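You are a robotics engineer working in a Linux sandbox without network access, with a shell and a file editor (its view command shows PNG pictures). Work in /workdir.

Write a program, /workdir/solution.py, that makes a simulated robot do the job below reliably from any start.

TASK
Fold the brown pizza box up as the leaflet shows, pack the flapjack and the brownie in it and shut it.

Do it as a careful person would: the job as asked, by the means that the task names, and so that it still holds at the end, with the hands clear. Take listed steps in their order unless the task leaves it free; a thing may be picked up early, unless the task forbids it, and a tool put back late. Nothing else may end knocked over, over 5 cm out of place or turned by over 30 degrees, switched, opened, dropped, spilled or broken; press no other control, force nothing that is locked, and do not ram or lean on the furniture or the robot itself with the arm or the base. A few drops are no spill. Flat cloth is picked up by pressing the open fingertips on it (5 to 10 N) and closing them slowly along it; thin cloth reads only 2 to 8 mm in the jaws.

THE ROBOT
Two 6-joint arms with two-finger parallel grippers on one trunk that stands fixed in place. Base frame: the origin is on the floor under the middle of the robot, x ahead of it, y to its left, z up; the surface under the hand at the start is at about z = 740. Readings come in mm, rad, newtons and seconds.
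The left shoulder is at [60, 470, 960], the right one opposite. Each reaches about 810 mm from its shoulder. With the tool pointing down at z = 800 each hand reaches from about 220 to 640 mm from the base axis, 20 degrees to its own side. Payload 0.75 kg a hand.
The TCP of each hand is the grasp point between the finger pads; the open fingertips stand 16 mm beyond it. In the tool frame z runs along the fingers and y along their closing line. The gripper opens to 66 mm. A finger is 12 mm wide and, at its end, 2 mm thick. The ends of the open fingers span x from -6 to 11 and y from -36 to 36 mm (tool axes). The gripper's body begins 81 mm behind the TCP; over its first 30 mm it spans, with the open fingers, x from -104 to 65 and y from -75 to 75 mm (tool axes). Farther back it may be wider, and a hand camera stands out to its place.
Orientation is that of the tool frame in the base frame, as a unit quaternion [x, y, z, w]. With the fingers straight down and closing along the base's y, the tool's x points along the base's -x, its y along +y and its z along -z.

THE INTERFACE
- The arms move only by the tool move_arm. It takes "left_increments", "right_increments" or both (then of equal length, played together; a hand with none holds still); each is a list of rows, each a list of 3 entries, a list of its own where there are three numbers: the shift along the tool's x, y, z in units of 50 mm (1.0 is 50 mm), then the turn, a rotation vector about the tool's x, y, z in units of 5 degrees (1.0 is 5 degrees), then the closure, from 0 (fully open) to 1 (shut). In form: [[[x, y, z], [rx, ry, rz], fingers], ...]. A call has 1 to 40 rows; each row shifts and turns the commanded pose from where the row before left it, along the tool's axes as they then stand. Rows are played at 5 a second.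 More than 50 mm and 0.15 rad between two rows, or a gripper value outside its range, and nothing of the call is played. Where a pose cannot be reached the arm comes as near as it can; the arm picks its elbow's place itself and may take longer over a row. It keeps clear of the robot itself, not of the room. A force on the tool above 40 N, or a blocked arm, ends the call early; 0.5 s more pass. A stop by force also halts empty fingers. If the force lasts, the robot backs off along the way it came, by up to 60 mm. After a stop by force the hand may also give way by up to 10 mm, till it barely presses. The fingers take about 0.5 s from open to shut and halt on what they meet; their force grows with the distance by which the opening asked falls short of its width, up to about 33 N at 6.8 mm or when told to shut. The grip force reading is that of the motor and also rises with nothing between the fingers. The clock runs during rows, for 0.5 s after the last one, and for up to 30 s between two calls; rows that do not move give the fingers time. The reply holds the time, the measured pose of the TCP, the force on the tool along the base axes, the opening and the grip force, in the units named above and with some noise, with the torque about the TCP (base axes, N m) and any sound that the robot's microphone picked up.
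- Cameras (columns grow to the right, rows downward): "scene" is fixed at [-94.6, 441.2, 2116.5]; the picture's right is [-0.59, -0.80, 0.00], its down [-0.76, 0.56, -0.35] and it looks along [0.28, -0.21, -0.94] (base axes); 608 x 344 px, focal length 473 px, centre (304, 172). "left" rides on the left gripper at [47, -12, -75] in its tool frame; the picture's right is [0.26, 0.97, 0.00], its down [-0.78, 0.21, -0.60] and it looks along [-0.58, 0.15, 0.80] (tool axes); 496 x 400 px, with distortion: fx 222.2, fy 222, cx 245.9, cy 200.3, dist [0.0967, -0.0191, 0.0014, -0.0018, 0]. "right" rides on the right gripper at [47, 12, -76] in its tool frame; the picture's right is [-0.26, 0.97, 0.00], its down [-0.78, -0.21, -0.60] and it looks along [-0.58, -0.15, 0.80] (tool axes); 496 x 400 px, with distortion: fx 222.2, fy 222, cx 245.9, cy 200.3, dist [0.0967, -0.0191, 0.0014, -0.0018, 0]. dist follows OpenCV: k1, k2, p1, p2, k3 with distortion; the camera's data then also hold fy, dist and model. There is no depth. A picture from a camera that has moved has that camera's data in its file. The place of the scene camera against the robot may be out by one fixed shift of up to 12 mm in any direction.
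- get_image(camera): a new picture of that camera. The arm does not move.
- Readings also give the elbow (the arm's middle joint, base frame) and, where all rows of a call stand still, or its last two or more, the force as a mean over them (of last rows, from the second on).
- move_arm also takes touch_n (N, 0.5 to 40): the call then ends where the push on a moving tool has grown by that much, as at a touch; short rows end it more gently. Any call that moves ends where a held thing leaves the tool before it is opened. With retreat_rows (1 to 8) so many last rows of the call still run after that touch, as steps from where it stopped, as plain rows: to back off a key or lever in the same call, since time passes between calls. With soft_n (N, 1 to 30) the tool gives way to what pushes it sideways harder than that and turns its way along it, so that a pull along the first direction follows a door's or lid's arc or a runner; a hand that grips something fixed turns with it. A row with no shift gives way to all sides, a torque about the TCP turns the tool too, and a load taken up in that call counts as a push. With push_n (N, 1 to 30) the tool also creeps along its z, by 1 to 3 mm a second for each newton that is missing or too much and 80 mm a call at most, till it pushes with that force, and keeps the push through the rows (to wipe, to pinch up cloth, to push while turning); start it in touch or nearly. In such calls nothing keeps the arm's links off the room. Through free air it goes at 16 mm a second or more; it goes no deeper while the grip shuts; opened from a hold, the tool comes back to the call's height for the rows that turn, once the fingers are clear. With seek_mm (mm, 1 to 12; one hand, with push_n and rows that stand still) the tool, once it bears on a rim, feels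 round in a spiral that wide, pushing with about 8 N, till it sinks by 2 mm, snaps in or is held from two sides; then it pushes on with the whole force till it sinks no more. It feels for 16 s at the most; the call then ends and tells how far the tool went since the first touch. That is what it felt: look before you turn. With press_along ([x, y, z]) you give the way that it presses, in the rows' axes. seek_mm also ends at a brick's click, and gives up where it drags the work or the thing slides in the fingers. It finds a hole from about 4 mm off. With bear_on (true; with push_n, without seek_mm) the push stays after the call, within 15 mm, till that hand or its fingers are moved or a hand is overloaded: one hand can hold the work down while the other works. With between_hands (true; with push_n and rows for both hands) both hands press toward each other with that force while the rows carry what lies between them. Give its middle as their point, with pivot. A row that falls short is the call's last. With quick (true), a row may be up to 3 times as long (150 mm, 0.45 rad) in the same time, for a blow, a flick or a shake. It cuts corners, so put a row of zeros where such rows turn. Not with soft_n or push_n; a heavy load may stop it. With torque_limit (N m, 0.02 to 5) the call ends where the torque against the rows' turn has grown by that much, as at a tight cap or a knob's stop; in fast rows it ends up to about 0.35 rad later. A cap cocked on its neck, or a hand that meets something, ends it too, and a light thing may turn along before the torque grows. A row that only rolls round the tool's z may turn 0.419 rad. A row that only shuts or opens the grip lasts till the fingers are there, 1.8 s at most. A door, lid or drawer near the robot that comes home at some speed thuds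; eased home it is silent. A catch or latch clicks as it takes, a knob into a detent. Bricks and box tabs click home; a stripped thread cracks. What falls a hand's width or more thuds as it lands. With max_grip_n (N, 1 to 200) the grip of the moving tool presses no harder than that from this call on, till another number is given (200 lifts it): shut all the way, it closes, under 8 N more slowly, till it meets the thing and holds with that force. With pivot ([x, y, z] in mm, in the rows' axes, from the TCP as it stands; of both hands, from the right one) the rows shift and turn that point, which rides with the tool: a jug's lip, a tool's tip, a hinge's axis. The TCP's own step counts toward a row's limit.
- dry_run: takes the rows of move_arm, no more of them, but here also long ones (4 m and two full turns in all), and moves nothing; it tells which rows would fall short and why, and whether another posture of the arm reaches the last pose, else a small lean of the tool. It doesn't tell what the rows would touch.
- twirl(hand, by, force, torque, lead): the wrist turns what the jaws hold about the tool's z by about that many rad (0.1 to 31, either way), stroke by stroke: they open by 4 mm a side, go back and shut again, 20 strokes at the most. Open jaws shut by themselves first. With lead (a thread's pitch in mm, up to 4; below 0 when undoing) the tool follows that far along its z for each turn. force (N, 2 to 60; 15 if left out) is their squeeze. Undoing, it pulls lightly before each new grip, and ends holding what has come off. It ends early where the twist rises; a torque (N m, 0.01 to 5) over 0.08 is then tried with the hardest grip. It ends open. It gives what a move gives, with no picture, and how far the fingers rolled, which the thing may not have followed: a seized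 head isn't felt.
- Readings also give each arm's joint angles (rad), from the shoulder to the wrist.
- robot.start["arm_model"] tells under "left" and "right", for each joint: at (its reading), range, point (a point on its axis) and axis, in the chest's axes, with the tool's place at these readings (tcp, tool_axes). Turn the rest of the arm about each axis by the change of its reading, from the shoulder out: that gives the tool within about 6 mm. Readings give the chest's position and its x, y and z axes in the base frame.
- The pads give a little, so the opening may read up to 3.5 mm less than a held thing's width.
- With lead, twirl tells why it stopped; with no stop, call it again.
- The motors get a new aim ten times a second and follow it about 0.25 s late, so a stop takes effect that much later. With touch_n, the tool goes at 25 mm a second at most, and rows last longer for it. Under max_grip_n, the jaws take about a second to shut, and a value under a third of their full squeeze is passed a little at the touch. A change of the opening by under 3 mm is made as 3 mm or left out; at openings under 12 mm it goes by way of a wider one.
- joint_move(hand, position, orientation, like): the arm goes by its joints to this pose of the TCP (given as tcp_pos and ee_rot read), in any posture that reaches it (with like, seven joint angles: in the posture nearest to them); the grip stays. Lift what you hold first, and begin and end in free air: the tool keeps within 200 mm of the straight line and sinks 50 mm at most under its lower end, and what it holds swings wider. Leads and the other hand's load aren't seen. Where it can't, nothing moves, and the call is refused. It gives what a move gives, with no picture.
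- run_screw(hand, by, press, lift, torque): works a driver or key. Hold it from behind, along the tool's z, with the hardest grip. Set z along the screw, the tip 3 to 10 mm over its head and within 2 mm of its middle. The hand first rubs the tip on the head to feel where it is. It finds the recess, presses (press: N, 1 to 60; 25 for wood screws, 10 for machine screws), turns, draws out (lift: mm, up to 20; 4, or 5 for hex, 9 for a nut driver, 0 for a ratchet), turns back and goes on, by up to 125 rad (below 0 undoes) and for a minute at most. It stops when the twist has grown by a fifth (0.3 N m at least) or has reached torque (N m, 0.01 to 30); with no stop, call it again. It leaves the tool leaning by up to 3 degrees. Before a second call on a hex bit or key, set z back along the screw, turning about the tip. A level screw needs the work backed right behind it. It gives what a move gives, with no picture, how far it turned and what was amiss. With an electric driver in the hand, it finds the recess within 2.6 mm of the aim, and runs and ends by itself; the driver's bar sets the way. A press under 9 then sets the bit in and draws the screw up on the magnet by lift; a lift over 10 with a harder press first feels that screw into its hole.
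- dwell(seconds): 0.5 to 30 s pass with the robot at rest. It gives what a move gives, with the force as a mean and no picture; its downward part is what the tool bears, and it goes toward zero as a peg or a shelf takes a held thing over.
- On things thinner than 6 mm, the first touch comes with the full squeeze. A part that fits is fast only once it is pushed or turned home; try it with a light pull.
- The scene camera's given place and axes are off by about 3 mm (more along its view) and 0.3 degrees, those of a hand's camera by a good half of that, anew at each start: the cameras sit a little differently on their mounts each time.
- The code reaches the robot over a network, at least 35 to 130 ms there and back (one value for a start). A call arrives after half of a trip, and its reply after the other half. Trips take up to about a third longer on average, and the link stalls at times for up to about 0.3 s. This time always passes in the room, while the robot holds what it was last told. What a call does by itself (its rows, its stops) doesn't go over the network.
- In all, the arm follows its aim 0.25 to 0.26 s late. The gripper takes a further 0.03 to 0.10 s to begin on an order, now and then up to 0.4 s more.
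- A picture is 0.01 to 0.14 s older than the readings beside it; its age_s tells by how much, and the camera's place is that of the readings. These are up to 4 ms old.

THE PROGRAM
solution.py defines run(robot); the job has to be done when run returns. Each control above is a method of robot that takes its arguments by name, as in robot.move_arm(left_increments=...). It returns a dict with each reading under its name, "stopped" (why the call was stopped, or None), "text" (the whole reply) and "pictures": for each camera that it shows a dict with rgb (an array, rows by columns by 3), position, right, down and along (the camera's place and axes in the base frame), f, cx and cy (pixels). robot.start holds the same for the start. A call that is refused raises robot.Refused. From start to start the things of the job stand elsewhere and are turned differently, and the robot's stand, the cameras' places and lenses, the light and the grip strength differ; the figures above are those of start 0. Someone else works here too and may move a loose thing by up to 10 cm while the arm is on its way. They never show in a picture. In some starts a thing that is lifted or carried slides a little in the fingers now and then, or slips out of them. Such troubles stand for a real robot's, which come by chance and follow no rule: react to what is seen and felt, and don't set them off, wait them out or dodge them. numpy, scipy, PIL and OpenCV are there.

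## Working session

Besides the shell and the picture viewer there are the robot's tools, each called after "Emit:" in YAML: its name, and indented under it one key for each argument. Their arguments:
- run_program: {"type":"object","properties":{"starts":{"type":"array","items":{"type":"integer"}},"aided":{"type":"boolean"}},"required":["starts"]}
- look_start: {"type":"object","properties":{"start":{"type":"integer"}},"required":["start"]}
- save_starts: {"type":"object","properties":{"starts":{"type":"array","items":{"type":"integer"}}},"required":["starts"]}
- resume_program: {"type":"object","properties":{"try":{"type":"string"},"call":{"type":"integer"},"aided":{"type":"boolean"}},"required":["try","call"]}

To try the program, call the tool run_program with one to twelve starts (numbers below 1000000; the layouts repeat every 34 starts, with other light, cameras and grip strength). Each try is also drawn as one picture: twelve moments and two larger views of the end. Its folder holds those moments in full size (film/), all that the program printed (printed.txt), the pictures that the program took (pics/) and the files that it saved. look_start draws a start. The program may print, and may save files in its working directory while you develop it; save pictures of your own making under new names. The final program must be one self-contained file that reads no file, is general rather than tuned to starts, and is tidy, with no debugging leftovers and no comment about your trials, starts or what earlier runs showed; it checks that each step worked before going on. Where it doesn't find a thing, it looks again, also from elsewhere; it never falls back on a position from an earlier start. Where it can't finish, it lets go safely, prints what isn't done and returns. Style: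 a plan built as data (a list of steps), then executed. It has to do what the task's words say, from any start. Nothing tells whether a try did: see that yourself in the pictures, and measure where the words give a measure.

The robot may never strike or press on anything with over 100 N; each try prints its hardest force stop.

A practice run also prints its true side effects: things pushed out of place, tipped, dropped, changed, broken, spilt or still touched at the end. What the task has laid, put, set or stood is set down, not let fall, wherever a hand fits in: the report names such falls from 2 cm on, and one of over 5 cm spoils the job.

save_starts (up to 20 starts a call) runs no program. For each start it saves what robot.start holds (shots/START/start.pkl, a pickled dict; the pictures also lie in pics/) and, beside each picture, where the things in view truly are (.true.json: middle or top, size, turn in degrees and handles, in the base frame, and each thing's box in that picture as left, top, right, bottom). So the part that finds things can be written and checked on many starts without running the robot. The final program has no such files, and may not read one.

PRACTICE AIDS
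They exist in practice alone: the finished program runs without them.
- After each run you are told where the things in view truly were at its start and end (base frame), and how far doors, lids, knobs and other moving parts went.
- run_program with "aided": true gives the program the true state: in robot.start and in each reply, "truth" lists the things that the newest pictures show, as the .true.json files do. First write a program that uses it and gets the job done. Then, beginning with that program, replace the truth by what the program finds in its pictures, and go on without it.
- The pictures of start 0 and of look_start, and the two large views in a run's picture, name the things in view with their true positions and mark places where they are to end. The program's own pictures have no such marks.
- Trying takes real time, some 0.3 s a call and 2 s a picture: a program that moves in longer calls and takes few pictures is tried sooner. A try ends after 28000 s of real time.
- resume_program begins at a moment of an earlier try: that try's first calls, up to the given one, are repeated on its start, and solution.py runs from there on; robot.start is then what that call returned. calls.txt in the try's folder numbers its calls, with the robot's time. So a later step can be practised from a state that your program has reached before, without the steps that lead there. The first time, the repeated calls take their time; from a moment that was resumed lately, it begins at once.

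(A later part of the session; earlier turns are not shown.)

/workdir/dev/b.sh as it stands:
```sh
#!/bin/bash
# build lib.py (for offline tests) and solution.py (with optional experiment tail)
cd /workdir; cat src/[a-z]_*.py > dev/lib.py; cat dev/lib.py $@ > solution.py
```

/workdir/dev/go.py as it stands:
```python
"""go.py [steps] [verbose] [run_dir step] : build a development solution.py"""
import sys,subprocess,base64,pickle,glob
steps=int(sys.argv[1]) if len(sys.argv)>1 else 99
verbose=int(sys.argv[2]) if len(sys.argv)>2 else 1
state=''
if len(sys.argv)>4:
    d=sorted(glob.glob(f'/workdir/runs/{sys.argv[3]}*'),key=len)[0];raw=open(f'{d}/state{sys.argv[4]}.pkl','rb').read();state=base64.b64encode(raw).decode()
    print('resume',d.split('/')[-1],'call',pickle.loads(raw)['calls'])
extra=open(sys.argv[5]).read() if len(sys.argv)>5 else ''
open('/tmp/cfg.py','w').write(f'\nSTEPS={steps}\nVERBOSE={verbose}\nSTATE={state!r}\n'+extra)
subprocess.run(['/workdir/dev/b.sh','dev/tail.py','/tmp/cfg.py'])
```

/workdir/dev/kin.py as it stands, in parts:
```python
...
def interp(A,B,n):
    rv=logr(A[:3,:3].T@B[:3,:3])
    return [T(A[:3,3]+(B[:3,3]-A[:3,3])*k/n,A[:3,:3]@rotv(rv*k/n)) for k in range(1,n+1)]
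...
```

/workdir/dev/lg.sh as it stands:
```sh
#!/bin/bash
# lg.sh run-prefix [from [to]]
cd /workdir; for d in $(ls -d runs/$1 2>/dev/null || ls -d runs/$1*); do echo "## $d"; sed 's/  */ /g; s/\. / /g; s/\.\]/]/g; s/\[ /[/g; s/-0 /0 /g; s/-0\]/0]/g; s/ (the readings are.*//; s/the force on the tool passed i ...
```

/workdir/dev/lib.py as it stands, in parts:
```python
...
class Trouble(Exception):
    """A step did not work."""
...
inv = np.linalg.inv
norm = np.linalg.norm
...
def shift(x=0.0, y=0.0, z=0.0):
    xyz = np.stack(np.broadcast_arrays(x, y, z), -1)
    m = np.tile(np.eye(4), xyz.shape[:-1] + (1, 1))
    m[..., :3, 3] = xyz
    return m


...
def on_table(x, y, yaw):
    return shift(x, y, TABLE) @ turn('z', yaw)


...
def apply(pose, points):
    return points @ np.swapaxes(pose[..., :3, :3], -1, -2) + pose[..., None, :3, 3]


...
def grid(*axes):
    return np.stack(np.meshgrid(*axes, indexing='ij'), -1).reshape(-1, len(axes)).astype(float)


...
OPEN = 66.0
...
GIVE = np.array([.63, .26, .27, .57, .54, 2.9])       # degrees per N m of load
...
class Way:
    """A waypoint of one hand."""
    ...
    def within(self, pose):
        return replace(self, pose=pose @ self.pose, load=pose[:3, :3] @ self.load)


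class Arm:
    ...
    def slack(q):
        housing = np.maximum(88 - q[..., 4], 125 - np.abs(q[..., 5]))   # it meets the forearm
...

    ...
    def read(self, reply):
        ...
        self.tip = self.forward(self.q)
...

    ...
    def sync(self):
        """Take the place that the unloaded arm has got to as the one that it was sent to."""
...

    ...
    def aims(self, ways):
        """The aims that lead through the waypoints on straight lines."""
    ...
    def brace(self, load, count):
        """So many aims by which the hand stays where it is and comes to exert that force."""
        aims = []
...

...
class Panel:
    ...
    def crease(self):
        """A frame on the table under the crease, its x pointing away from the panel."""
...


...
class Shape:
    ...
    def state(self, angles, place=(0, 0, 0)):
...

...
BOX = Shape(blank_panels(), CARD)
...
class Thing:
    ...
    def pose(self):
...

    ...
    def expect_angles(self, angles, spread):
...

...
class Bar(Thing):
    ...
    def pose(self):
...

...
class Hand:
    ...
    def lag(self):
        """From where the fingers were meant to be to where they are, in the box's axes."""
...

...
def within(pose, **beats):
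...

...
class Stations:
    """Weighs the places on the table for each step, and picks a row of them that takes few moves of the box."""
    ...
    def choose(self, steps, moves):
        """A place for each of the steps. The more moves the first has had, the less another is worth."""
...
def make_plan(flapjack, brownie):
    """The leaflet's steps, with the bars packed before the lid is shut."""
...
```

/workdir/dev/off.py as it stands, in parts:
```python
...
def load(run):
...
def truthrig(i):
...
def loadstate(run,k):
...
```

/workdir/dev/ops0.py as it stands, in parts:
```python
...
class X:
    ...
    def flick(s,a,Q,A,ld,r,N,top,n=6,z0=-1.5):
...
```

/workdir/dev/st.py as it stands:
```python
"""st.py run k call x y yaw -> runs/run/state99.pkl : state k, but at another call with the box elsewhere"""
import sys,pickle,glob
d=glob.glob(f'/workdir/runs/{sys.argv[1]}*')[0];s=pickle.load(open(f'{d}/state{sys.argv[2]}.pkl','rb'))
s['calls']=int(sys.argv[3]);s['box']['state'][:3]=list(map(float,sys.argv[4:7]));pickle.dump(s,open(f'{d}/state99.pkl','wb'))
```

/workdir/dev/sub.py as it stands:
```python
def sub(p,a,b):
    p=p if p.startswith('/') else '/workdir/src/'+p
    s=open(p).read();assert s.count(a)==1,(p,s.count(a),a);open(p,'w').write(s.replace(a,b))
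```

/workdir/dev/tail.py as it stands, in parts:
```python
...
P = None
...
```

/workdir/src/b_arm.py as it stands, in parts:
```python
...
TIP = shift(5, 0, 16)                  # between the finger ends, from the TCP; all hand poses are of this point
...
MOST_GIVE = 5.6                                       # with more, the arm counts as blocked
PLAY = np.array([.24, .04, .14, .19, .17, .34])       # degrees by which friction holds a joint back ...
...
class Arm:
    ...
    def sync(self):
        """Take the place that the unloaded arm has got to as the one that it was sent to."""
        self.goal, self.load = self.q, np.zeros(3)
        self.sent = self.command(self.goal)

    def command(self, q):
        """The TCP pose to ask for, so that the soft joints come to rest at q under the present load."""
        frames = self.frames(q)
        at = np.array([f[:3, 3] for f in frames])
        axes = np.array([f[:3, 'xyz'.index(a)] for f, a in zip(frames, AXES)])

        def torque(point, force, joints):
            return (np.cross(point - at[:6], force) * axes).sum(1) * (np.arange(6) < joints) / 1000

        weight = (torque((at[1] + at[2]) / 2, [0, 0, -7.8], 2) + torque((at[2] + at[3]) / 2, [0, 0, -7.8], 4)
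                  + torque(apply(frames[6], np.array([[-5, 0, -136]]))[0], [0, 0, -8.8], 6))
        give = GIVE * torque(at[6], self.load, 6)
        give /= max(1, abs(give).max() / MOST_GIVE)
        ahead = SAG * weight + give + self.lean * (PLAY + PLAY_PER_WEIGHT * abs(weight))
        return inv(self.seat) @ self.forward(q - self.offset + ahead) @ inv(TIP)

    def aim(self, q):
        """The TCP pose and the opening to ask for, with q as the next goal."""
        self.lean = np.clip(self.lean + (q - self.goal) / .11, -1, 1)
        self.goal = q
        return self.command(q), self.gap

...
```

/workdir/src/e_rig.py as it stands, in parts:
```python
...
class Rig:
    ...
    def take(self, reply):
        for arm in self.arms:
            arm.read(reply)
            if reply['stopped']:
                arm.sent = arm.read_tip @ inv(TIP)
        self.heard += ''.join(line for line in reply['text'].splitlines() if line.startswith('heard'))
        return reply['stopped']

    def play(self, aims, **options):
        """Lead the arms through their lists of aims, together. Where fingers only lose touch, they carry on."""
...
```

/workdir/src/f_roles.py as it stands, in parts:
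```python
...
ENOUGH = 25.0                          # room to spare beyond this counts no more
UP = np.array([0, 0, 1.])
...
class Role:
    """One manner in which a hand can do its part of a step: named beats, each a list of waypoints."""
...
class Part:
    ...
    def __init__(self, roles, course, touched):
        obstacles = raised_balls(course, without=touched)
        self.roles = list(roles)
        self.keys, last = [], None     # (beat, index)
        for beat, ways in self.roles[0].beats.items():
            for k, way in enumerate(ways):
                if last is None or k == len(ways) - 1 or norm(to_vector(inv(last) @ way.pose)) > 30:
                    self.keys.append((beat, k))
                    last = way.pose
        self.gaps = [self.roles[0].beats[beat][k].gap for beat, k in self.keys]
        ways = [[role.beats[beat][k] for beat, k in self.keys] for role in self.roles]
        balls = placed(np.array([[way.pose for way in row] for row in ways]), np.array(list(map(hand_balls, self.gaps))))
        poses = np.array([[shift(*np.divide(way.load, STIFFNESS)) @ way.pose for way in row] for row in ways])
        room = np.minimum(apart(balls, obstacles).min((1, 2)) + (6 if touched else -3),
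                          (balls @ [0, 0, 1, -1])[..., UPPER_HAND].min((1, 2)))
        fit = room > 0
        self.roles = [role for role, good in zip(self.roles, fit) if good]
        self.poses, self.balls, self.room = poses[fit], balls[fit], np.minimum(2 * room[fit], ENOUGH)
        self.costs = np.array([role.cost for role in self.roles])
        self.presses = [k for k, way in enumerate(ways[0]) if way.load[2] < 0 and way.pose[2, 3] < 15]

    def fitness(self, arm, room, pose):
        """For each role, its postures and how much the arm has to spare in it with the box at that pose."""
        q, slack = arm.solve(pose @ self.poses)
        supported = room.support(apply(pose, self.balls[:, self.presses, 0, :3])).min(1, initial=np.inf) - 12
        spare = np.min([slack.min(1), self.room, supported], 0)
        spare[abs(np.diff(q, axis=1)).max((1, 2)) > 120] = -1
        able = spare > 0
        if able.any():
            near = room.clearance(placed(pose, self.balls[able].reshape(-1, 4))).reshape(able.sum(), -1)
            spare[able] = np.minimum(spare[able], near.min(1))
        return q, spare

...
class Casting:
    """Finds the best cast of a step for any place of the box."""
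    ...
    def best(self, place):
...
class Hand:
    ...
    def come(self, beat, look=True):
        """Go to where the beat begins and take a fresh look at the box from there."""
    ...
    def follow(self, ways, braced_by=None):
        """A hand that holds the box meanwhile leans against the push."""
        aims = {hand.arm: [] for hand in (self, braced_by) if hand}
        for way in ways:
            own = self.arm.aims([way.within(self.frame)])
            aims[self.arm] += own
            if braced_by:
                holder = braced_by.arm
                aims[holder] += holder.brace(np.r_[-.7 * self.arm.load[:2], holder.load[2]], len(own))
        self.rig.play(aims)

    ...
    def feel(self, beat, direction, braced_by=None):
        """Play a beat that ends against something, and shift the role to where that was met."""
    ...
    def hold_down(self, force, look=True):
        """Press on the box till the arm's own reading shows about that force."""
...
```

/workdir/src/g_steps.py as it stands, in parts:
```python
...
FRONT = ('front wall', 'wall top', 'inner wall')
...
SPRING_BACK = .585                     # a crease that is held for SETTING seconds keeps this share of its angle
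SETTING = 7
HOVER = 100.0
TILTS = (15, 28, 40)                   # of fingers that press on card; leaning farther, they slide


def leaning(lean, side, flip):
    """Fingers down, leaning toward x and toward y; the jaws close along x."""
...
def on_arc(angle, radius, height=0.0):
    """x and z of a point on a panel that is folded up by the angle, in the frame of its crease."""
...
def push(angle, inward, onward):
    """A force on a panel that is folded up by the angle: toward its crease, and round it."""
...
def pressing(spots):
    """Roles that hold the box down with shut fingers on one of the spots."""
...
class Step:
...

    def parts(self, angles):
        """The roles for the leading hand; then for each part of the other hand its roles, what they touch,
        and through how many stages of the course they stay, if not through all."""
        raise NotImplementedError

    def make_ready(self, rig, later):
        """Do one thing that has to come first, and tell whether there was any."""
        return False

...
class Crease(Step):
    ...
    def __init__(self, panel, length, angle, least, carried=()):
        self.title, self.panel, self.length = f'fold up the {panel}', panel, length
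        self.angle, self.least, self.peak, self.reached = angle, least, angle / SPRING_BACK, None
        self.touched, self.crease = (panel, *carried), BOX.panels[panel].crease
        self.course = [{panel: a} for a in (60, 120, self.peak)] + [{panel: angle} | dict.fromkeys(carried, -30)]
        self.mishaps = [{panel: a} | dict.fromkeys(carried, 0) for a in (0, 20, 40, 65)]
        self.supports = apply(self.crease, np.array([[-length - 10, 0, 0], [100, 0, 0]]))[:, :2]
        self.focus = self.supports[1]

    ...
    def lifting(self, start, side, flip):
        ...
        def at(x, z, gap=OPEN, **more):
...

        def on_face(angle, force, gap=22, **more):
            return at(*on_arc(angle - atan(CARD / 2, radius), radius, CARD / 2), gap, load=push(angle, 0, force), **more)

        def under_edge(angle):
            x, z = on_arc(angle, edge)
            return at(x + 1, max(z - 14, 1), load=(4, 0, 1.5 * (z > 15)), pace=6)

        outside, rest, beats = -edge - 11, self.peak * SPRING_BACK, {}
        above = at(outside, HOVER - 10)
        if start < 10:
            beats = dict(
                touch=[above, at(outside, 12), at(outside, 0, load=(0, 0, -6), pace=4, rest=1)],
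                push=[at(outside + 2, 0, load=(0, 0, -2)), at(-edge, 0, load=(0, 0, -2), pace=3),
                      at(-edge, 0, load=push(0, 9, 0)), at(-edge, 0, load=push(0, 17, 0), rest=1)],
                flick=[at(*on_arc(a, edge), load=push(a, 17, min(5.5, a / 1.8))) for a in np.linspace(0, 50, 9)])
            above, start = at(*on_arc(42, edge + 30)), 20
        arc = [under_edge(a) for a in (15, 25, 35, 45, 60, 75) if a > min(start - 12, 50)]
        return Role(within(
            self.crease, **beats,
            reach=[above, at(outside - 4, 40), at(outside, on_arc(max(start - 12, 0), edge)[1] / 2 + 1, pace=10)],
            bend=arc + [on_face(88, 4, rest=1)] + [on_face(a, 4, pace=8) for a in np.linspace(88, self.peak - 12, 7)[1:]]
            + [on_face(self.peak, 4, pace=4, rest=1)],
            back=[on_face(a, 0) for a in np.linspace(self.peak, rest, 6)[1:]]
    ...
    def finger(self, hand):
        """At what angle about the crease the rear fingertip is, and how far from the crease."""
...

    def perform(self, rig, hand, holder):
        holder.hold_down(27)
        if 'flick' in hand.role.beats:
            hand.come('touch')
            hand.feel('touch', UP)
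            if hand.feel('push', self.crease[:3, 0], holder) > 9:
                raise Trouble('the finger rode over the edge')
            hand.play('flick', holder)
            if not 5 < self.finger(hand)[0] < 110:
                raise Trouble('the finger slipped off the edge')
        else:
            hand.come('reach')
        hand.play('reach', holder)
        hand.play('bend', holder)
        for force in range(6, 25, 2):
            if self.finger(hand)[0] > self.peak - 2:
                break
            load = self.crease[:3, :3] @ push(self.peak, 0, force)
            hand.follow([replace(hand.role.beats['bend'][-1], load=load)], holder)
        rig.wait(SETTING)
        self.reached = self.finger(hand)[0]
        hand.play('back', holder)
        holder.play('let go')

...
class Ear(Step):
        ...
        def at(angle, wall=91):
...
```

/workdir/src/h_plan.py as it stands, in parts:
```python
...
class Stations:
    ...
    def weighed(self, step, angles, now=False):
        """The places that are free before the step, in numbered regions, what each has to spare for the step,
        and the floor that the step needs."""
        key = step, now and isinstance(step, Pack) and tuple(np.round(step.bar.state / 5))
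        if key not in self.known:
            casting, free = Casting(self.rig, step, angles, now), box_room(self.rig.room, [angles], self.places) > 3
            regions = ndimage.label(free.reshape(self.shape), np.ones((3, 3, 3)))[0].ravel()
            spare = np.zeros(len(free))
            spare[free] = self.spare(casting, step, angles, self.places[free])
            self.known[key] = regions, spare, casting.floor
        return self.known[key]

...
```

Emit:
resume_program:
  try: "071_start47"
  call: 139
  aided: true

```text
start 47: the program ran to its end; ended at 462 s after 16 calls; force stops 0; side effects: none; picture: runs/075_start47/film.png
truly, at the start (base frame, mm): brown pizza box middle [356.0, 283.0, 741.0], turned 70.0 degrees; flapjack middle [552.0, -57.0, 748.0], turned 36.0 degrees; brown pizza box inside top [355.0, 283.0, 743.0], turned 70.0 degrees; brownie middle [621.0, 117.0, 748.0], turned 0.0 degrees; leaflet middle [512.0, 528.0, 873.0], turned -42.0 degrees; brown pizza box right side middle [396.0, 391.0, 741.0], turned to -0.0 degrees (shut 90.0, open 0.0); brown pizza box right back ear middle [285.0, 431.0, 741.0], turned to 0.0 degrees (shut 90.0, open 0.0); brown pizza box right front ear middle [506.0, 351.0, 741.0], turned to -0.0 degrees (shut 90.0, open 0.0); brown pizza box back wall middle [243.0, 324.0, 741.0], turned to -0.0 degrees (shut 90.0, open 0.0); brown pizza box left front ear middle [428.0, 134.0, 741.0], turned to -0.0 degrees (shut 90.0, open 0.0); brown pizza box front wall middle [469.0, 242.0, 741.0], turned to -0.0 degrees (shut 90.0, open 0.0); brown pizza box left side middle [317.0, 174.0, 741.0], turned to 0.0 degrees (shut 90.0, open 0.0); brown pizza box wall top middle [499.0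, 231.0, 741.0], turned to -0.0 degrees (shut 90.0, open 0.0); brown pizza box right lid wing middle [168.0, 462.0, 741.0], turned to 0.0 degrees (shut 90.0, open 0.0); brown pizza box inner wall middle [529.0, 220.0, 741.0], turned to -0.0 degrees (shut 90.0, open 0.0); brown pizza box lid middle [135.0, 363.0, 741.0], turned to 0.0 degrees (shut 90.0, open 0.0)
truly, at the end (base frame, mm): brown pizza box middle [483.0, 58.0, 742.0], turned 136.0 degrees; brown pizza box inside top [482.0, 57.0, 743.0], turned 136.0 degrees; brownie middle [199.0, 889.0, 748.0], turned 59.0 degrees; brown pizza box left side middle [565.0, -22.0, 742.0], turned to 0.1 degrees (shut 90.0, open 0.0); brown pizza box right side middle [422.0, 117.0, 770.0], turned to 92.8 degrees (shut 90.0, open 0.0); brown pizza box front wall middle [566.0, 145.0, 742.0], turned to 0.1 degrees (shut 90.0, open 0.0); brown pizza box left back ear middle [484.0, -106.0, 742.0], turned to 0.4 degrees (shut 90.0, open 0.0); brown pizza box left front ear middle [647.0, 63.0, 742.0], turned to 0.1 degrees (shut 90.0, open 0.0); brown pizza box back wall middle [399.0, -28.0, 742.0], turned to 0.2 degrees (shut 90.0, open 0.0); brown pizza box wall top middle [589.0, 168.0, 742.0], turned to -0.0 degrees (shut 90.0, open 0.0); brown pizza box inner wall middle [610.0, 190.0, 742.0], turned to -0.0 degrees (shut 90.0, open 0.0); brown pizza box left lid wing middle [392.0, -186.0, 741.0], turned to 0.1 degrees (shut 90.0, open 0.0); brown pizza box lid middle [319.0, -111.0, 741.0], turned to -0.4 degrees (shut 90.0, open 0.0); brown pizza box right lid wing middle [242.0, -41.0, 741.0], turned to 0.0 degrees (shut 90.0, open 0.0); brown pizza box lid flap middle [242.0, -190.0, 741.0], turned to 0.0 degrees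 (shut 90.0, open 0.0); leaflet middle [512.0, 528.0, 873.0], turned -42.0 degrees
truly, parts that move: brown pizza box right side turns from 90 (shut) to 0 (open) degrees: -0 at the start, -0 to 92.9 on the way, 92.8 at the end; brown pizza box right back ear turns from 90 (shut) to 0 (open) degrees: 0 at the start, -37.2 to 0 on the way, -37.2 at the end; brown pizza box right front ear turns from 90 (shut) to 0 (open) degrees: -0 at the start, -37.2 to -0 on the way, -37.2 at the end; brown pizza box back wall turns from 90 (shut) to 0 (open) degrees: -0 at the start, -0 to 0.2 on the way, 0.2 at the end; brown pizza box left front ear turns from 90 (shut) to 0 (open) degrees: -0 at the start, -0 to 0.2 on the way, 0.1 at the end; brown pizza box front wall turns from 90 (shut) to 0 (open) degrees: -0 at the start, -0 to 0.1 on the way, 0.1 at the end; brown pizza box left side turns from 90 (shut) to 0 (open) degrees: 0 at the start, 0 to 0.1 on the way, 0.1 at the end; brown pizza box wall top turns from 90 (shut) to 0 (open) degrees: -0 at the start, -0 to -0 on the way, -0 at the end
```

```bash
cd /workdir; cat $(ls -d runs/07* | tail -1)/log.txt | sed 's/  */ /g' | cut -c1-170; dev/lg.sh 070_start49 | grep -n "== " | tail -8
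```

```text
[139 431s] == 1 fold up the left wall
[142 439s] inspect err [-6. -4. 1.] rb:-30/-37 rf:-33/-37 | x=486 y=60 yaw=138
[142 439s] role -35 1
[154 460s] {'N': 22, 'steps': 5, 'give': 6.9} pushed tip [-57.8 0.7 0.7] F [-12.8 -4.8 -2.3] 
[155 462s] STOPPED stopped in row 5 (right hand): the arm was blocked; the commanded pose is now the measured one
[155 462s] > stops so far: 1
[155 462s] TROUBLE in play: stopped in row 5 (right hand): the arm was blocked; the commanded pose is now the measured one x=483 y=58 yaw=136
[155 462s] trouble stopped in row 5 (right hand): the arm was blocked; the commanded pose is now the measured one
3:[32 91s] == 0 fold up the right wall
44:[100 291s] == 1 fold up the left wall
68:[134 381s] == 2 fold in the right front ear
85:[163 469s] == 3 fold in the left front ear
96:[187 537s] == 4 fold in the right back ear
113:[216 622s] == 5 fold in the left back ear
124:[240 695s] == 6 fold up the front wall
138:[263 756s] == 7 roll the inner wall over and lock it
```

```bash
cd /workdir; cat > /tmp/ed.py <<'EOF'
from sub import sub
sub('f_roles.py', """        self.costs = np.array([role.cost for role in self.roles])
""", """        self.costs = np.array([role.cost for role in self.roles])
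        self.loads = np.array([[way.load for way in row] for row in ways], float)[fit]
""")
sub('f_roles.py', """        spare = np.min([slack.min(1), self.room, supported], 0)
""", """        levers = (pose @ self.poses)[..., :3, 3] - arm.shoulder
        swerve = GIVE[0] * abs(np.cross(levers, self.loads @ pose[:3, :3].T)[..., 2]).max(1) / 1000
        strength = np.interp(swerve, [4, 5.5, 7, 9], [ENOUGH, 14, 5, 4])       # the arm is weak across its reach
        spare = np.min([slack.min(1), self.room, supported, strength], 0)
""")
EOF
./py /tmp/ed.py; dev/b.sh; cat > dev/swerve.py <<'EOF'
from off import *
for i in map(int,sys.argv[1:]):
    rig=truthrig(i);plan=make_plan(*rig.room.bars);t=time.time()
    row=Stations(rig).choose(plan,0);angles=rig.room.box.angles;out=[];moves=0;here=rig.room.box.state[:3]
    for st,place in zip(plan,row):
        moves+=not np.allclose(place,here);here=place
        if isinstance(st,Crease):
            c=Casting(rig,st,angles).best(place);w=c.roles[0].beats['push'][-1].within(on_table(*place))
            out.append(f'{c.arm.name[0]}{abs(np.cross(w.pose[:3,3]-c.arm.shoulder,w.load)[2])*GIVE[0]/1000:.1f}/{c.spare:.0f}')
        angles=angles|st.course[-1]
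    print(i,'moves',moves,*out,flush=True)
EOF
(./py dev/swerve.py 1 4 7 8 9 10 11 13 > /tmp/s1.txt 2>&1 &  ./py dev/swerve.py 15 21 23 0 2 3 5 6 > /tmp/s2.txt 2>&1; wait); cat /tmp/s1.txt /tmp/s2.txt
```

```text
1 moves 6 l5.0/8 r2.8/8 l4.2/13 r5.6/12 l3.6/14
4 moves 8 l5.5/12 r2.3/8 l4.4/14 r5.6/4 l3.0/12
7 moves 6 l5.3/13 r3.0/14 l3.4/17 r3.8/13 r6.2/10
8 moves 6 l3.6/12 r2.5/8 l4.9/17 r3.6/13 l5.1/15
9 moves 6 l5.1/12 l3.2/8 l3.7/18 r3.2/9 r5.4/13
10 moves 5 l3.4/8 l3.8/8 l4.0/14 r5.8/10 l4.0/15
11 moves 6 l4.1/13 l4.8/7 l3.7/17 r1.5/12 l1.1/17
13 moves 7 l4.4/13 r2.3/8 l3.2/17 r4.0/13 r6.2/9
15 moves 5 l4.5/13 r3.1/8 l5.3/14 r3.1/10 l4.5/20
21 moves 6 l4.8/17 r3.4/8 l4.1/18 r3.2/6 r5.6/12
23 moves 5 l5.7/10 l5.5/8 l4.2/17 r2.7/13 r5.7/12
0 moves 5 l4.0/8 r5.8/8 l3.9/11 r5.5/10 l3.5/16
2 moves 4 r4.2/18 l5.9/10 l3.8/17 r6.4/8 l3.5/21
3 moves 4 l4.2/18 r6.0/8 l4.0/18 r6.2/9 l3.3/20
5 moves 4 r4.2/18 l5.9/10 l3.8/18 r6.3/8 l3.4/21
6 moves 4 l4.8/18 l6.4/7 l3.7/16 r6.4/8 l3.5/21
```

```bash
cd /workdir; dev/lg.sh 070_start49 44 200 | sed -n '1,24p;81,140p' | grep -v confirm
```

```text
## runs/070_start49
[100 291s] slide [372 166 46] -> [460 0 22]
[103 298s] l take lag[1 0 -3] F[-1 -1 -2] w2 
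[106 304s] l leave lag[3 -3 -2] F[1 0 -1] w30 x=447 y=33 yaw=25
[106 304s] slid to [448 22 25] 
[110 315s] inspect err [3 -7 0] | 
[110 315s] cast right spare 4 at [450 26 25]
[113 324s] l hold lag[0 0 0] F[-3 9 19] w0 y=31
[114 325s] held F[-6 6 25] load[0 0 -17] x=449
[118 331s] r touch lag[4 1 2] F[-10 -10 19] w66 
[119 334s] r push lag[4 2 0] F[-23 -3 5] w66 x=451
[120 336s] r flick lag[-12 3 -17] F[-22 -4 7] w66 H[3 -1 0] [9 3 21] LS=30
[120 336s] finger [30 56] F[-19 -13 7] 
[121 338s] r reach lag[3 2 -3] F[-2 0 1] w66 LS=9
[122 344s] r bend lag[2 2 4] F[-11 -5 11] w23 LS=145 lb=-21 lf=-21 x=457 y=37 yaw=22
[122 344s] finger [149 49] F[-8 -9 11] 
[123 345s] finger [151 49] F[-6 -5 11] LS=147 lb=-28 lf=-28
[124 353s] finger [152 49] F[-6 -4 10] lb=-32 lf=-32
[125 355s] r back lag[5 0 -2] F[-1 1 -2] w44 LS=87 lb=-14 lf=-14
[126 357s] l let go lag[1 0 -1] F[1 0 -2] w0 x=454
[134 381s] inspect err [2 -5 -1] | 
[240 695s] == 6 fold up the front wall
[240 695s] cast right spare 13 at [445 5 27]
[246 707s] l take lag[0 0 -1] F[0 -1 8] w2 x=447
[247 708s] l tip lag[1 3 -2] F[2 -4 -2] w2 RS=88 y=16 tilt=5
[248 712s] r under lag[0 -4 0] F[3 -2 -2] w66 
[249 715s] l lower lag[3 1 2] F[0 0 -1] w44 RS=91 FW=4 WT=3 IW=3 BW=2 x=452 tilt=3
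[251 725s] l hold lag[-1 -4 4] F[1 4 18] w0 FW=11 WT=5 IW=4 BW=0 y=14 tilt=0
[254 728s] held F[2 -3 17] load[0 0 -26] 
[255 732s] r fold lag[4 -13 3] F[-3 -2 0] w66 FW=82 y=16
[257 738s] r back lag[0 -5 3] F[0 0 -1] w66 FW=43 WT=1 IW=1
[258 741s] l let go lag[-1 -2 3] F[0 -1 -2] w0 x=450
[263 756s] inspect err [3 -6 0] rb:93/90 rf:95/89 lf:92/89 | 
[263 756s] == 7 roll the inner wall over and lock it
[263 756s] cast right spare 4 at [453 11 27]
[266 764s] l hold lag[0 -2 3] F[-2 8 21] w0 x=452 y=14
[266 764s] held F[-5 6 21] load[0 0 -12] 
[270 774s] r roll lag[4 3 2] F[-3 0 5] w66 H[0 -3 3] [-3 10 22] LS=90 lf=90 FW=90 WT=98 IW=40
[271 776s] STOPPED stopped in row 4 (right hand): the held thing left the tool; the commanded pose is now the measured one
[272 777s] r clasp lag[5 -4 0] F[2 -1 -3] w29 IW=53 x=454 y=12
[273 779s] l let go lag[2 -5 15] F[1 -2 -1] w0 x=451 y=16
[275 785s] r squeeze lag[9 6 19] F[-4 -4 9] w23 rf=92 lf=92 WT=94 IW=66 BW=5 x=454 y=18 tilt=5
[276 789s] r rock lag[5 4 12] F[-3 -1 5] w10 rf=90 lf=90 WT=79 IW=102 BW=2 x=452 tilt=2
[277 794s] r rock lag[6 4 12] F[-3 -1 4] w10 
[278 798s] r rock lag[5 5 13] F[-4 -1 4] w9 
[279 803s] r rock lag[6 5 12] F[-4 -3 4] w10 
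[280 806s] r leave lag[7 2 16] F[-1 0 -1] w66 LS=88 lf=88 FW=52 WT=54 IW=61 BW=0 y=15 tilt=0
[284 818s] inspect err [3 -6 -1] rb:93/90 | 
[284 818s] cast right spare 4 at [455 9 28]
[287 831s] l hold lag[0 -1 3] F[-2 10 21] w0 x=454 y=13
[287 831s] held F[-6 8 21] load[0 0 -12] 
[290 841s] r roll lag[-1 -23 -5] F[-6 -6 2] w66 H[0 -3 3] [0 4 19] lf=83 FW=6 WT=73 IW=63 y=11
[291 842s] r clasp lag[0 -3 2] F[-3 -2 1] w29 rf=100 lf=99 FW=20 WT=81 IW=82
[292 845s] l let go lag[-2 -1 2] F[0 0 -1] w0 
[294 855s] r squeeze lag[-6 0 -6] F[-4 0 1] w0 rf=89 lf=89 FW=22 WT=57 IW=65 x=451 y=15
[295 860s] r rock lag[-5 0 -7] F[-4 -1 1] w0 WT=54 IW=62 x=456 y=8
[296 864s] r rock lag[-6 1 -8] F[-4 -2 0] w0 
[297 869s] r rock lag[-4 0 -8] F[-4 -1 1] w0 y=6
[298 873s] r rock lag[-4 1 -9] F[-4 -2 1] w0 
[299 876s] r leave lag[-1 0 2] F[-1 0 -1] w66 WT=47 IW=56 x=460 y=-3
[309 903s] inspect err [3 -8 -1] rb:92/89 FW:49/22 WT:40/47 IW:36/56 | 
[309 903s] cast right spare 4 at [463 -11 29]
[312 915s] l hold lag[-1 -1 3] F[-3 8 22] w0 x=461 y=-5
[312 915s] held F[-6 6 22] load[0 0 -12] 
[316 926s] r roll lag[-2 -1 -7] F[-5 -1 2] w66 H[-1 -6 3] [-1 5 20] FW=1 WT=81 IW=88 x=464 y=-9
[317 927s] r clasp lag[1 3 -2] F[-4 -2 0] w29 FW=16 WT=57 IW=65
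[318 929s] l let go lag[-1 -1 -1] F[-1 0 -2] w0 x=462 y=-6
[320 940s] r squeeze lag[-3 3 -10] F[-4 -1 1] w0 
[321 944s] r rock lag[-4 4 -9] F[-4 -2 0] w0 WT=54
[322 949s] r rock lag[-2 4 -9] F[0 -1 0] w0 IW=62
[323 953s] r rock lag[-3 4 -10] F[-5 -2 0] w0 
[324 958s] r rock lag[-3 3 -9] F[-4 -2 1] w0 
[325 961s] r leave lag[1 3 0] F[0 0 -1] w66 WT=47 IW=56 x=464 y=-12
```

```bash
cd /workdir; for d in runs/064* runs/069* runs/070*; do dev/lg.sh ${d#runs/} 1 999 | grep -A7 "held thing" | grep -E "STOPPED| lag|sync" | sed 's/stopped in //; s/: the held.*//; s/ F\[.*//; s/\[[0-9]* [0-9]*s\] //' | tr '\n' ';' | sed "s/STOPPED/\n${d#runs/0} /g"; done | cut -c1-190
```

```text
64_start24  row 4 (right hand);r clasp lag[2 -1 2];l let go lag[2 -4 16];r squeeze lag[7 5 14];r rock lag[6 3 11];r leave lag[4 2 12];
69_start34  row 5 (right hand);l let go lag[5 -4 17];r squeeze lag[7 6 15];r rock lag[6 5 10];r leave lag[6 3 11];
69_start35  row 3 (right hand);r squeeze lag[4 5 7];r rock lag[4 4 10];r leave lag[5 3 13];
69_start38  row 26 (left hand);l take lag[1 1 0];l leave lag[-1 -1 1];
69_start38  row 4 (right hand);r clasp lag[0 0 2];l let go lag[2 -5 12];r squeeze lag[7 7 14];r rock lag[5 4 11];r rock lag[5 4 11];r leave lag[5 3 11];
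69_start43  row 4 (right hand);r clasp lag[1 0 2];l let go lag[0 -4 12];r squeeze lag[9 5 20];r rock lag[5 2 12];r rock lag[6 3 12];r leave lag[5 2 16];
70_start41  row 4 (left hand);sync left [3 1 -9 1 -2 0];
70_start41  row 4 (right hand);r clasp lag[3 -2 2];l let go lag[4 -4 10];sync left [2 -1 -10 0 -1 0];r squeeze lag[7 4 15];r rock lag[5 3 13];r rock lag[5 4 12];
70_start42  row 4 (right hand);r clasp lag[2 1 1];l let go lag[2 -4 14];r squeeze lag[9 4 17];r rock lag[6 5 12];r leave lag[6 2 16];
70_start49  row 4 (right hand);r clasp lag[5 -4 0];l let go lag[2 -5 15];r squeeze lag[9 6 19];r rock lag[5 4 12];r rock lag[6 4 12];r rock lag[5 5 13];r rock lag[6 5 12];
```

```bash
cd /workdir; for d in runs/064* runs/069* runs/070*; do echo -n "${d#runs/0} "; dev/lg.sh ${d#runs/} 1 999 | sed -n '/== 7/,/== 8/p' | grep -E "held thing|roll lag|clasp|squeeze|rock|heard|leave" | head -8| sed 's/STOPPED.*/STOP/; s/\[[0-9]* [0-9]*s\] //; s/ F\[[^]]*\]//; s/ H\[[^]]*\] \[[^]]*\]//; s/ [xy]=[-0-9]*//g; s/ yaw=[-0-9]*//; s/ [rl][fb]=[0-9]*//g; s/^ *[lr] //; s/ lag//; s/ > heard://; s/ BW=.//; s/ .S=..//g; s/leave.*//' | tr '\n' ';'; echo; done | cut -c1-230
```

```text
64_start1 
64_start12 roll[-3 5 3] w66 FW=90 WT=98 IW=41;clasp[-3 0 2] w28 IW=52;squeeze[1 5 7] w25 WT=94 IW=65;> heard: click, click;rock[-1 3 5] w11 WT=80 IW=100;;
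64_start24 roll[2 5 3] w66 FW=90 WT=98 IW=40;STOP;clasp[2 -1 2] w29 IW=52;squeeze[7 5 14] w24 WT=93 IW=67 tilt=3;> heard: click, click;rock[6 3 11] w10 WT=80 IW=101;;
64_start3 roll[2 6 0] w66 FW=90 WT=98 IW=42;clasp[1 -1 -1] w28 IW=55;squeeze[5 6 8] w25 WT=91 IW=70 tilt=2;> heard: click, click;rock[3 5 2] w11 WT=82 IW=98;;
69_start34 roll[-3 7 0] w66 FW=90 WT=98 IW=43;clasp[-2 2 -1] w29 IW=52;STOP;squeeze[7 6 15] w24 WT=95 IW=65 tilt=4;> heard: click, click;rock[6 5 10] w10 WT=80 IW=101 tilt=2;;
69_start35 ;roll[-2 7 0] w66 FW=90 WT=98 IW=41;clasp[-3 0 -2] w30 IW=52;STOP;squeeze[4 5 7] w25 WT=88 IW=73 tilt=2;> heard: click, click;rock[4 4 10] w10 WT=80 IW=101;;
69_start36 ;roll[1 4 2] w66 FW=90 WT=98 IW=42;clasp[1 -1 1] w28 IW=53;squeeze[5 4 6] w25 WT=93 IW=67;> heard: click, click;rock[4 3 3] w11 WT=80 IW=100;;
69_start38 ;roll[-3 5 2] w66 FW=90 WT=98 IW=40;STOP;clasp[0 0 2] w29 IW=53;squeeze[7 7 14] w22 WT=91 IW=70 tilt=3;rock[5 4 11] w10 WT=79 IW=101 tilt=1;> heard: click, click;rock[5 4 11] w10 ;
69_start39 roll[1 7 5] w66 FW=90 WT=98 IW=36;clasp[0 -1 3] w30 IW=48;squeeze[5 4 7] w26 WT=96 IW=63;> heard: click, click;rock[3 4 5] w11 WT=80 IW=100;;
69_start43 roll[-2 8 1] w66 FW=90 WT=98 IW=37;STOP;clasp[1 0 2] w29 IW=50;squeeze[9 5 20] w21 WT=93 IW=67 tilt=5;rock[5 2 12] w10 WT=79 IW=101 tilt=2;> heard: click, click;rock[6 3 12] w10 ;;
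70_start40 ;roll[-1 3 3] w66 FW=90 WT=98 IW=43;clasp[-2 -1 2] w28 FW=89 WT=97 IW=54;squeeze[2 2 5] w22 FW=90 WT=81 IW=84;> heard: click, click;rock[1 2 3] w11 IW=100;;
70_start41 roll[-2 7 2] w66 FW=90 WT=98 IW=37;STOP;clasp[3 -2 2] w30 WT=96 IW=50;squeeze[7 4 15] w22 WT=91 IW=70 tilt=3;rock[5 3 13] w15 WT=72 IW=99 tilt=1;> heard: click, click;rock[5 4 12] w10 WT=80 IW=101;;
70_start42 roll[1 8 1] w66 FW=90 WT=98 IW=39;STOP;clasp[2 1 1] w29 IW=51;squeeze[9 4 17] w23 WT=94 IW=66 tilt=4;> heard: click, click;rock[6 5 12] w10 WT=80 IW=101 tilt=2;;
70_start44 roll[-3 5 4] w66 FW=90 WT=98 IW=40;clasp[-4 -1 1] w28 IW=53;squeeze[1 5 9] w25 WT=94 IW=66 tilt=2;> heard: click, click;rock[0 3 4] w11 WT=80 IW=100 tilt=0;;
70_start45 roll[-3 6 2] w66 FW=90 WT=98 IW=38;clasp[-2 -1 0] w28 IW=51;squeeze[0 1 4] w25 WT=96 IW=63;> heard: click, click;rock[0 1 2] w11 WT=80 IW=100;;
70_start47 
70_start48 roll[-2 8 0] w66 FW=90 WT=98 IW=42;clasp[-2 2 0] w28 IW=53;squeeze[1 6 6] w25 WT=92 IW=69;> heard: click, click;rock[1 4 3] w10 WT=80 IW=100;;
70_start49 roll[4 3 2] w66 FW=90 WT=98 IW=40;STOP;clasp[5 -4 0] w29 IW=53;squeeze[9 6 19] w23 WT=94 IW=66 tilt=5;rock[5 4 12] w10 WT=79 IW=102 tilt=2;rock[6 4 12] w10 ;rock[5 5 13] w9 ;rock[6 5 12] w10 ;
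```

```bash
cd /workdir; cat > /tmp/ed.py <<'EOF'
from sub import sub
sub('f_roles.py', """        levers = (pose @ self.poses)[..., :3, 3] - arm.shoulder
        swerve = GIVE[0] * abs(np.cross(levers, self.loads @ pose[:3, :3].T)[..., 2]).max(1) / 1000
        strength = np.interp(swerve, [4, 5.5, 7, 9], [ENOUGH, 14, 5, 4])       # the arm is weak across its reach
        spare = np.min([slack.min(1), self.room, supported, strength], 0)
""", """        levers = (pose @ self.poses)[..., :3, 3] - arm.shoulder
        swerve = GIVE[0] * abs(np.cross(levers, self.loads @ pose[:3, :3].T)[..., 2]).max(1) / 1000
        strength = 1 / (1 + (swerve / MOST_GIVE) ** 8)         # an arm is weak across the way that it reaches
        spare = np.min([slack.min(1), self.room, supported], 0)
        spare = np.minimum(spare, 4 + (spare - 4) * strength)
""")
sub('b_arm.py', """        self.goal, self.load = self.q, np.zeros(3)
        self.sent = self.command(self.goal)

    def command(self, q):
        \"\"\"The TCP pose to ask for, so that the soft joints come to rest at q under the present load.\"\"\"""", """        self.goal, self.load = self.q, np.zeros(3)
        self.sent = self.command(self.q, lean=self.lean)

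    def command(self, q, load=(0, 0, 0), lean=0):
        \"\"\"The TCP pose to ask for, so that the soft joints come to rest at q under that load.\"\"\"""")
sub('b_arm.py', "torque(at[6], self.load, 6)", "torque(at[6], load, 6)")
sub('b_arm.py', "give + self.lean * (PLAY", "give + lean * (PLAY")
sub('b_arm.py', "return self.command(q), self.gap", "return self.command(q, self.load, self.lean), self.gap")
sub('e_rig.py', "                arm.sent = arm.read_tip @ inv(TIP)\n", "                arm.sent = arm.command(arm.q)      # a stop leaves the arm held where it is\n")
sub('g_steps.py', """    def make_ready(self, rig, later):
        \"\"\"Do one thing""", """    def situation(self, angles):
        \"\"\"What the roles depend on, as far as it can come to differ from what was planned.\"\"\"
        return None

    def make_ready(self, rig, later):
        \"\"\"Do one thing""")
sub('h_plan.py', "key = step, now and isinstance(step, Pack) and tuple(np.round(step.bar.state / 5))", "key = step, step.situation(angles) if now else None")
sub('k_bars.py', """    def make_ready(self, rig, later):""", """    def situation(self, angles):
        return tuple(np.round(self.bar.state / 5))

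    def make_ready(self, rig, later):""")
sub('g_steps.py', """        self.touched, self.crease = (panel, *carried), BOX.panels[panel].crease
""", """        self.touched, self.crease, self.slips = (panel, *carried), BOX.panels[panel].crease, 0
""")
sub('g_steps.py', """    def parts(self, angles):
        spots = apply(self.crease""", """    def situation(self, angles):
        return self.slips or None

    def parts(self, angles):
        spots = apply(self.crease""")
sub('g_steps.py', """        outside, rest, beats = -edge - 11, self.peak * SPRING_BACK, {}
""", """        outside, rest, inward, beats = -edge - 11, self.peak * SPRING_BACK, EDGE_PUSH + 2 * self.slips, {}
""")
sub('g_steps.py', "load=push(0, 17, 0), rest=1)],", "load=push(0, inward, 0), rest=1)],")
sub('g_steps.py', "flick=[at(*on_arc(a, edge), load=push(a, 17, min(5.5, a / 1.8))) for a in np.linspace(0, 50, 9)])", "flick=[at(*on_arc(a, edge), load=push(a, inward, min(a, 5.5))) for a in (0, 15, 29, 40, 50, 50)])")
sub('g_steps.py', """            hand.come('touch')
            hand.feel('touch', UP)
            if hand.feel('push', self.crease[:3, 0], holder) > 9:
                raise Trouble('the finger rode over the edge')
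            hand.play('flick', holder)
            if not 5 < self.finger(hand)[0] < 110:
                raise Trouble('the finger slipped off the edge')
        else:""", """            self.flick(hand, holder)
        else:""")
sub('g_steps.py', """    def perform(self, rig, hand, holder):
        holder.hold_down(27)
""", """    def flick(self, hand, holder):
        \"\"\"Push on the edge so hard that friction carries it up with the finger.\"\"\"
        hand.come('touch')
        hand.feel('touch', UP)
        if hand.feel('push', self.crease[:3, 0], holder) > 9:
            raise Trouble('the finger rode over the edge')
        pushing = -hand.arm.force @ (hand.frame @ self.crease)[:3, 0]
        more = np.clip(EDGE_PUSH / max(pushing, 1), 1, 1.25)
        first, *rest = [replace(way, load=more * way.load) for way in hand.role.beats['flick']]
        hand.follow([replace(first, rest=1), *rest], holder)
        if not 5 < self.finger(hand)[0] < 110:
            self.slips += 1
            raise Trouble('the finger slipped off the edge')

    def perform(self, rig, hand, holder):
        holder.hold_down(27)
""")
sub('g_steps.py', "HOVER = 100.0\n", "HOVER = 100.0\nEDGE_PUSH = 17.0\n")
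EOF
./py /tmp/ed.py; grep -n "push lag" runs/070_start47/log.txt | head -2; grep -n "touch tip" runs/071_start47/log.txt; grep -n "def wrap_fn" -A3 dev/tail.py | head -2; grep -n "command(" dev/*.py src/*.py | grep -v "^dev/lib\|^dev/exp\|^dev/arm"
```

```text
41:[113 327s]    l push lag[-1.  0.  0.] F[13.  1. -1.] w66  
69:[151 424s]    r push lag[ 4. -2.  0.] F[-12.  -2.  -1.] w66  
6:[149 450s] touch tip [-73.6  -1.5  -0. ] F [ 3.  12.8 14.1] dq [-0.4  0.7 -1.3  0.   0.5 -0.1] LS 0.0 box [486.  59. 138.]
52:def wrap_fn(owner, name, before=None, after=None):
53-    f = getattr(owner, name) if owner else globals()[name]
dev/tail.py:74:        v = to_vector(inv(a.sent) @ a.command(a.q))
src/b_arm.py:143:        self.sent = self.command(self.q, lean=self.lean)
src/b_arm.py:145:    def command(self, q, load=(0, 0, 0), lean=0):
src/b_arm.py:165:        return self.command(q, self.load, self.lean), self.gap
src/e_rig.py:82:                arm.sent = arm.command(arm.q)      # a stop leaves the arm held where it is
```

```bash
cd /workdir; cat > /tmp/ed.py <<'EOF'
from sub import sub
sub('g_steps.py', "(0, 15, 29, 40, 50, 50)", "(0, 15, 29, 40, 50)")
sub('f_roles.py', """                holder = braced_by.arm
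                aims[holder] += holder.brace(np.r_[-.7 * self.arm.load[:2], holder.load[2]], len(own))
""", """                holder, against = braced_by.arm, -.7 * self.arm.load[:2]
                aims[holder] += holder.brace(np.r_[against / max(1, norm(against) / 12), holder.load[2]], len(own))
""")
sub('g_steps.py', """    def parts(self, angles):
        return [(self.rolling(side, flip) for side in (-20, -10, 0, 10, 20) for flip in (1, -1)),
                (pressing(grid([-25, 25], [35, 70])), ())]

    @staticmethod
    def rolling(side, flip):
        def ahead(x, z, lean, load=(0, 0, 0), pace=8):
            return Way(shift(x, 0, z) @ leaning(lean, side, flip) @ shift(y=-flip * OPEN / 2), OPEN, load, pace)

        def astride(x, z, lean, gap, **more):
            return Way(shift(x, 0, z) @ leaning(lean, side, flip), gap, **more)

        over = [ahead(*on_arc(90 + a, 24, 58.6), 25 if a < 30 else 15, np.add(push(90 + a, 0, 6), (2, 0, 0)))
                for a in range(20, 121, 20)]
        return Role(within(
            BOX.panels['front wall'].crease,
            roll=[ahead(-110, 140, 25), ahead(-95, 70, 25, pace=20), ahead(-50, 75, 25, (2, 0, 0)),
                  ahead(-3, 82.6, 25, (4, 0, 0)), *over, ahead(28, 36, 8, (0, 0, -4)), ahead(28, 28, 4, (0, 0, -3))],
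            clasp=[astride(8, 24, 0, 40, rest=1), astride(13, 26, 0, 29, rest=1)],
""", """    def situation(self, angles):
        \"\"\"Whether the front is curled so far already that a push on the inner wall would flatten it.\"\"\"
        return sum(angles[panel] for panel in FRONT) > 145 or None

    def parts(self, angles):
        return [(self.rolling(self.situation(angles), side, flip) for side in (-20, -10, 0, 10, 20) for flip in (1, -1)),
                (pressing(grid([-25, 25], [35, 70])), ())]

    @staticmethod
    def rolling(curled, side, flip):
        def astride(x, z, lean, gap, **more):
            return Way(shift(x, 0, z) @ leaning(lean, side, flip), gap, **more)

        def ahead(x, z, lean, load=(0, 0, 0), pace=8):
            return Way(astride(x, z, lean, OPEN).pose @ shift(y=-flip * OPEN / 2), OPEN, load, pace)

        def behind(x, z, lean, gap=OPEN, load=(0, 0, 0), pace=8):
            return Way(astride(x, z, lean, gap).pose @ shift(y=flip * gap / 2), gap, load, pace)

        if curled:
            roll = [behind(-90, 90, 40), behind(-55, 30, 40, pace=12), behind(-20, 40, 32, load=(3, 0, 0)),
                    behind(-2, 44, 26, 56, (5, 0, 0)), behind(-2, 42, 22, 42, (5, 0, 0))]
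            clasp = [behind(-2, 36, 12, 36, (4, 0, -3), 4), astride(13, 26, 0, 29, pace=4, rest=1)]
        else:
            over = [ahead(*on_arc(90 + a, 24, 58.6), 25 if a < 30 else 15, np.add(push(90 + a, 0, 6), (2, 0, 0)))
                    for a in range(20, 121, 20)]
            roll = [ahead(-110, 140, 25), ahead(-95, 70, 25, pace=20), ahead(-50, 75, 25, (2, 0, 0)),
                    ahead(-3, 82.6, 25, (4, 0, 0)), *over, ahead(28, 36, 8, (0, 0, -4)), ahead(28, 28, 4, (0, 0, -3))]
            clasp = [astride(8, 24, 0, 40, rest=1), astride(13, 26, 0, 29, rest=1)]
        return Role(within(
            BOX.panels['front wall'].crease, roll=roll, clasp=clasp,
""")
EOF
./py /tmp/ed.py; sed -i 's/a.command(a.q))/a.command(a.q, lean=a.lean))/' dev/tail.py; dev/b.sh; cat > /tmp/t.py <<'EOF'
from off import *
rig,plan=loadstate('070_start49',7);st=plan[0]
rig.room.box.expect_angles(dict(zip(FRONT,(52,54,61))),1)
rig.room.box.state[:3]=455,9,28
print(st.situation(rig.room.box.angles))
C=Casting(rig,st,rig.room.box.angles);c=C.best(rig.room.box.state[:3]);print(len(C.lead.roles),C.lead.room,c.spare)
for b in ('roll','clasp'):
  for w in C.lead.roles[4].beats[b]:
    p=inv(BOX.panels['front wall'].crease)@w.pose;print(b,[(p@shift(y=s*w.gap/2))[[0,2],3] for s in (1,-1)])
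print(Stations(rig).choose(plan,0)[:2])
EOF
./py /tmp/t.py
```

```text
True
10 [25. 25. 25. 25. 25. 25. 25. 25. 25. 25.] 4.135422834042391
roll [array([-39.4, 132.4]), array([-90.,  90.])]
roll [array([-4.4, 72.4]), array([-55.,  30.])]
roll [array([36., 75.]), array([-20.,  40.])]
roll [array([48.3, 68.5]), array([-2., 44.])]
roll [array([36.9, 57.7]), array([-2., 42.])]
clasp [array([33.2, 43.5]), array([-2., 36.])]
clasp [array([27.5, 26. ]), array([-1.5, 26. ])]
[array([455.,   9.,  28.]), array([700., -90.,  76.])]
```

```bash
cd /workdir; python3 dev/st.py 070_start49 7 284 455 9 28; cat > /tmp/e.py <<'EOF'
_restore = restore
def restore(d):
    rig, plan = _restore(d)
    rig.room.box.expect_angles(dict(zip(FRONT, (52, 54, 61))), 2)
    for a in rig.arms: a.read(P.start); a.sync()
    return rig, plan
EOF
python3 dev/go.py 1 1 070_start49 99 /tmp/e.py; sed -n 283,285p runs/070_start49/calls.txt
```

```text
resume 070_start49 call 284
283 814.0 s get_image
284 818.4 s move_arm
285 828.0 s move_arm
```

Emit:
resume_program:
  try: "070_start49"
  call: 284
  aided: true

```text
start 49: the program ran to its end; ended at 907 s after 19 calls; force stops 0; side effects: none; picture: runs/076_start49/film.png
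truly, at the start (base frame, mm): brown pizza box middle [369.0, 173.0, 741.0], turned 46.0 degrees; flapjack middle [570.0, -89.0, 748.0], turned -129.0 degrees; brown pizza box inside top [368.0, 175.0, 743.0], turned 46.0 degrees; brownie middle [635.0, 138.0, 748.0], turned -120.0 degrees; brown pizza box left front ear middle [374.0, 9.0, 741.0], turned to -0.0 degrees (shut 90.0, open 0.0); brown pizza box left side middle [289.0, 91.0, 741.0], turned to 0.0 degrees (shut 90.0, open 0.0); brown pizza box wall top middle [479.0, 68.0, 741.0], turned to -0.0 degrees (shut 90.0, open 0.0); brown pizza box back wall middle [283.0, 257.0, 741.0], turned to -0.0 degrees (shut 90.0, open 0.0); brown pizza box front wall middle [456.0, 90.0, 741.0], turned to -0.0 degrees (shut 90.0, open 0.0); brown pizza box inner wall middle [501.0, 46.0, 741.0], turned to -0.0 degrees (shut 90.0, open 0.0); brown pizza box right back ear middle [364.0, 338.0, 741.0], turned to 0.0 degrees (shut 90.0, open 0.0); brown pizza box right side middle [449.0, 256.0, 741.0], turned to -0.0 degrees (shut 90.0, open 0.0); brown pizza box left back ear middle [205.0, 172.0, 741.0], turned to 0.0 degrees (shut 90.0, open 0.0); brown pizza box lid middle [200.0, 337.0, 741.0], turned to 0.0 degrees (shut 90.0, open 0.0); leaflet middle [497.0, 470.0, 873.0], turned -41.0 degrees; brown pizza box right lid wing middle [270.0, 414.0, 741.0], turned to 0.0 degrees (shut 90.0, open 0.0)
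truly, at the end (base frame, mm): brown pizza box middle [452.0, 14.0, 742.0], turned 28.0 degrees; flapjack middle [276.0, 744.0, 748.0], turned -120.0 degrees; brown pizza box inside top [451.0, 16.0, 743.0], turned 28.0 degrees; brownie middle [635.0, 138.0, 748.0], turned -120.0 degrees; leaflet middle [497.0, 470.0, 873.0], turned -41.0 degrees
truly, parts that move: brown pizza box left front ear turns from 90 (shut) to 0 (open) degrees: -0 at the start, -31.7 to 150 on the way, 89.6 at the end; brown pizza box left side turns from 90 (shut) to 0 (open) degrees: 0 at the start, 0 to 147.8 on the way, 88.8 at the end; brown pizza box wall top turns from 90 (shut) to 0 (open) degrees: -0 at the start, -0.2 to 98.3 on the way, 79.1 at the end; brown pizza box back wall turns from 90 (shut) to 0 (open) degrees: -0 at the start, -0.9 to 5.4 on the way, -0 at the end; brown pizza box front wall turns from 90 (shut) to 0 (open) degrees: -0 at the start, -1.2 to 90.5 on the way, 89.6 at the end; brown pizza box inner wall turns from 90 (shut) to 0 (open) degrees: -0 at the start, -0 to 108.9 on the way, 100.1 at the end; brown pizza box right back ear turns from 90 (shut) to 0 (open) degrees: 0 at the start, -71.2 to 152.2 on the way, 89.3 at the end; brown pizza box right side turns from 90 (shut) to 0 (open) degrees: -0 at the start, -0 to 158.8 on the way, 91.2 at the end
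```

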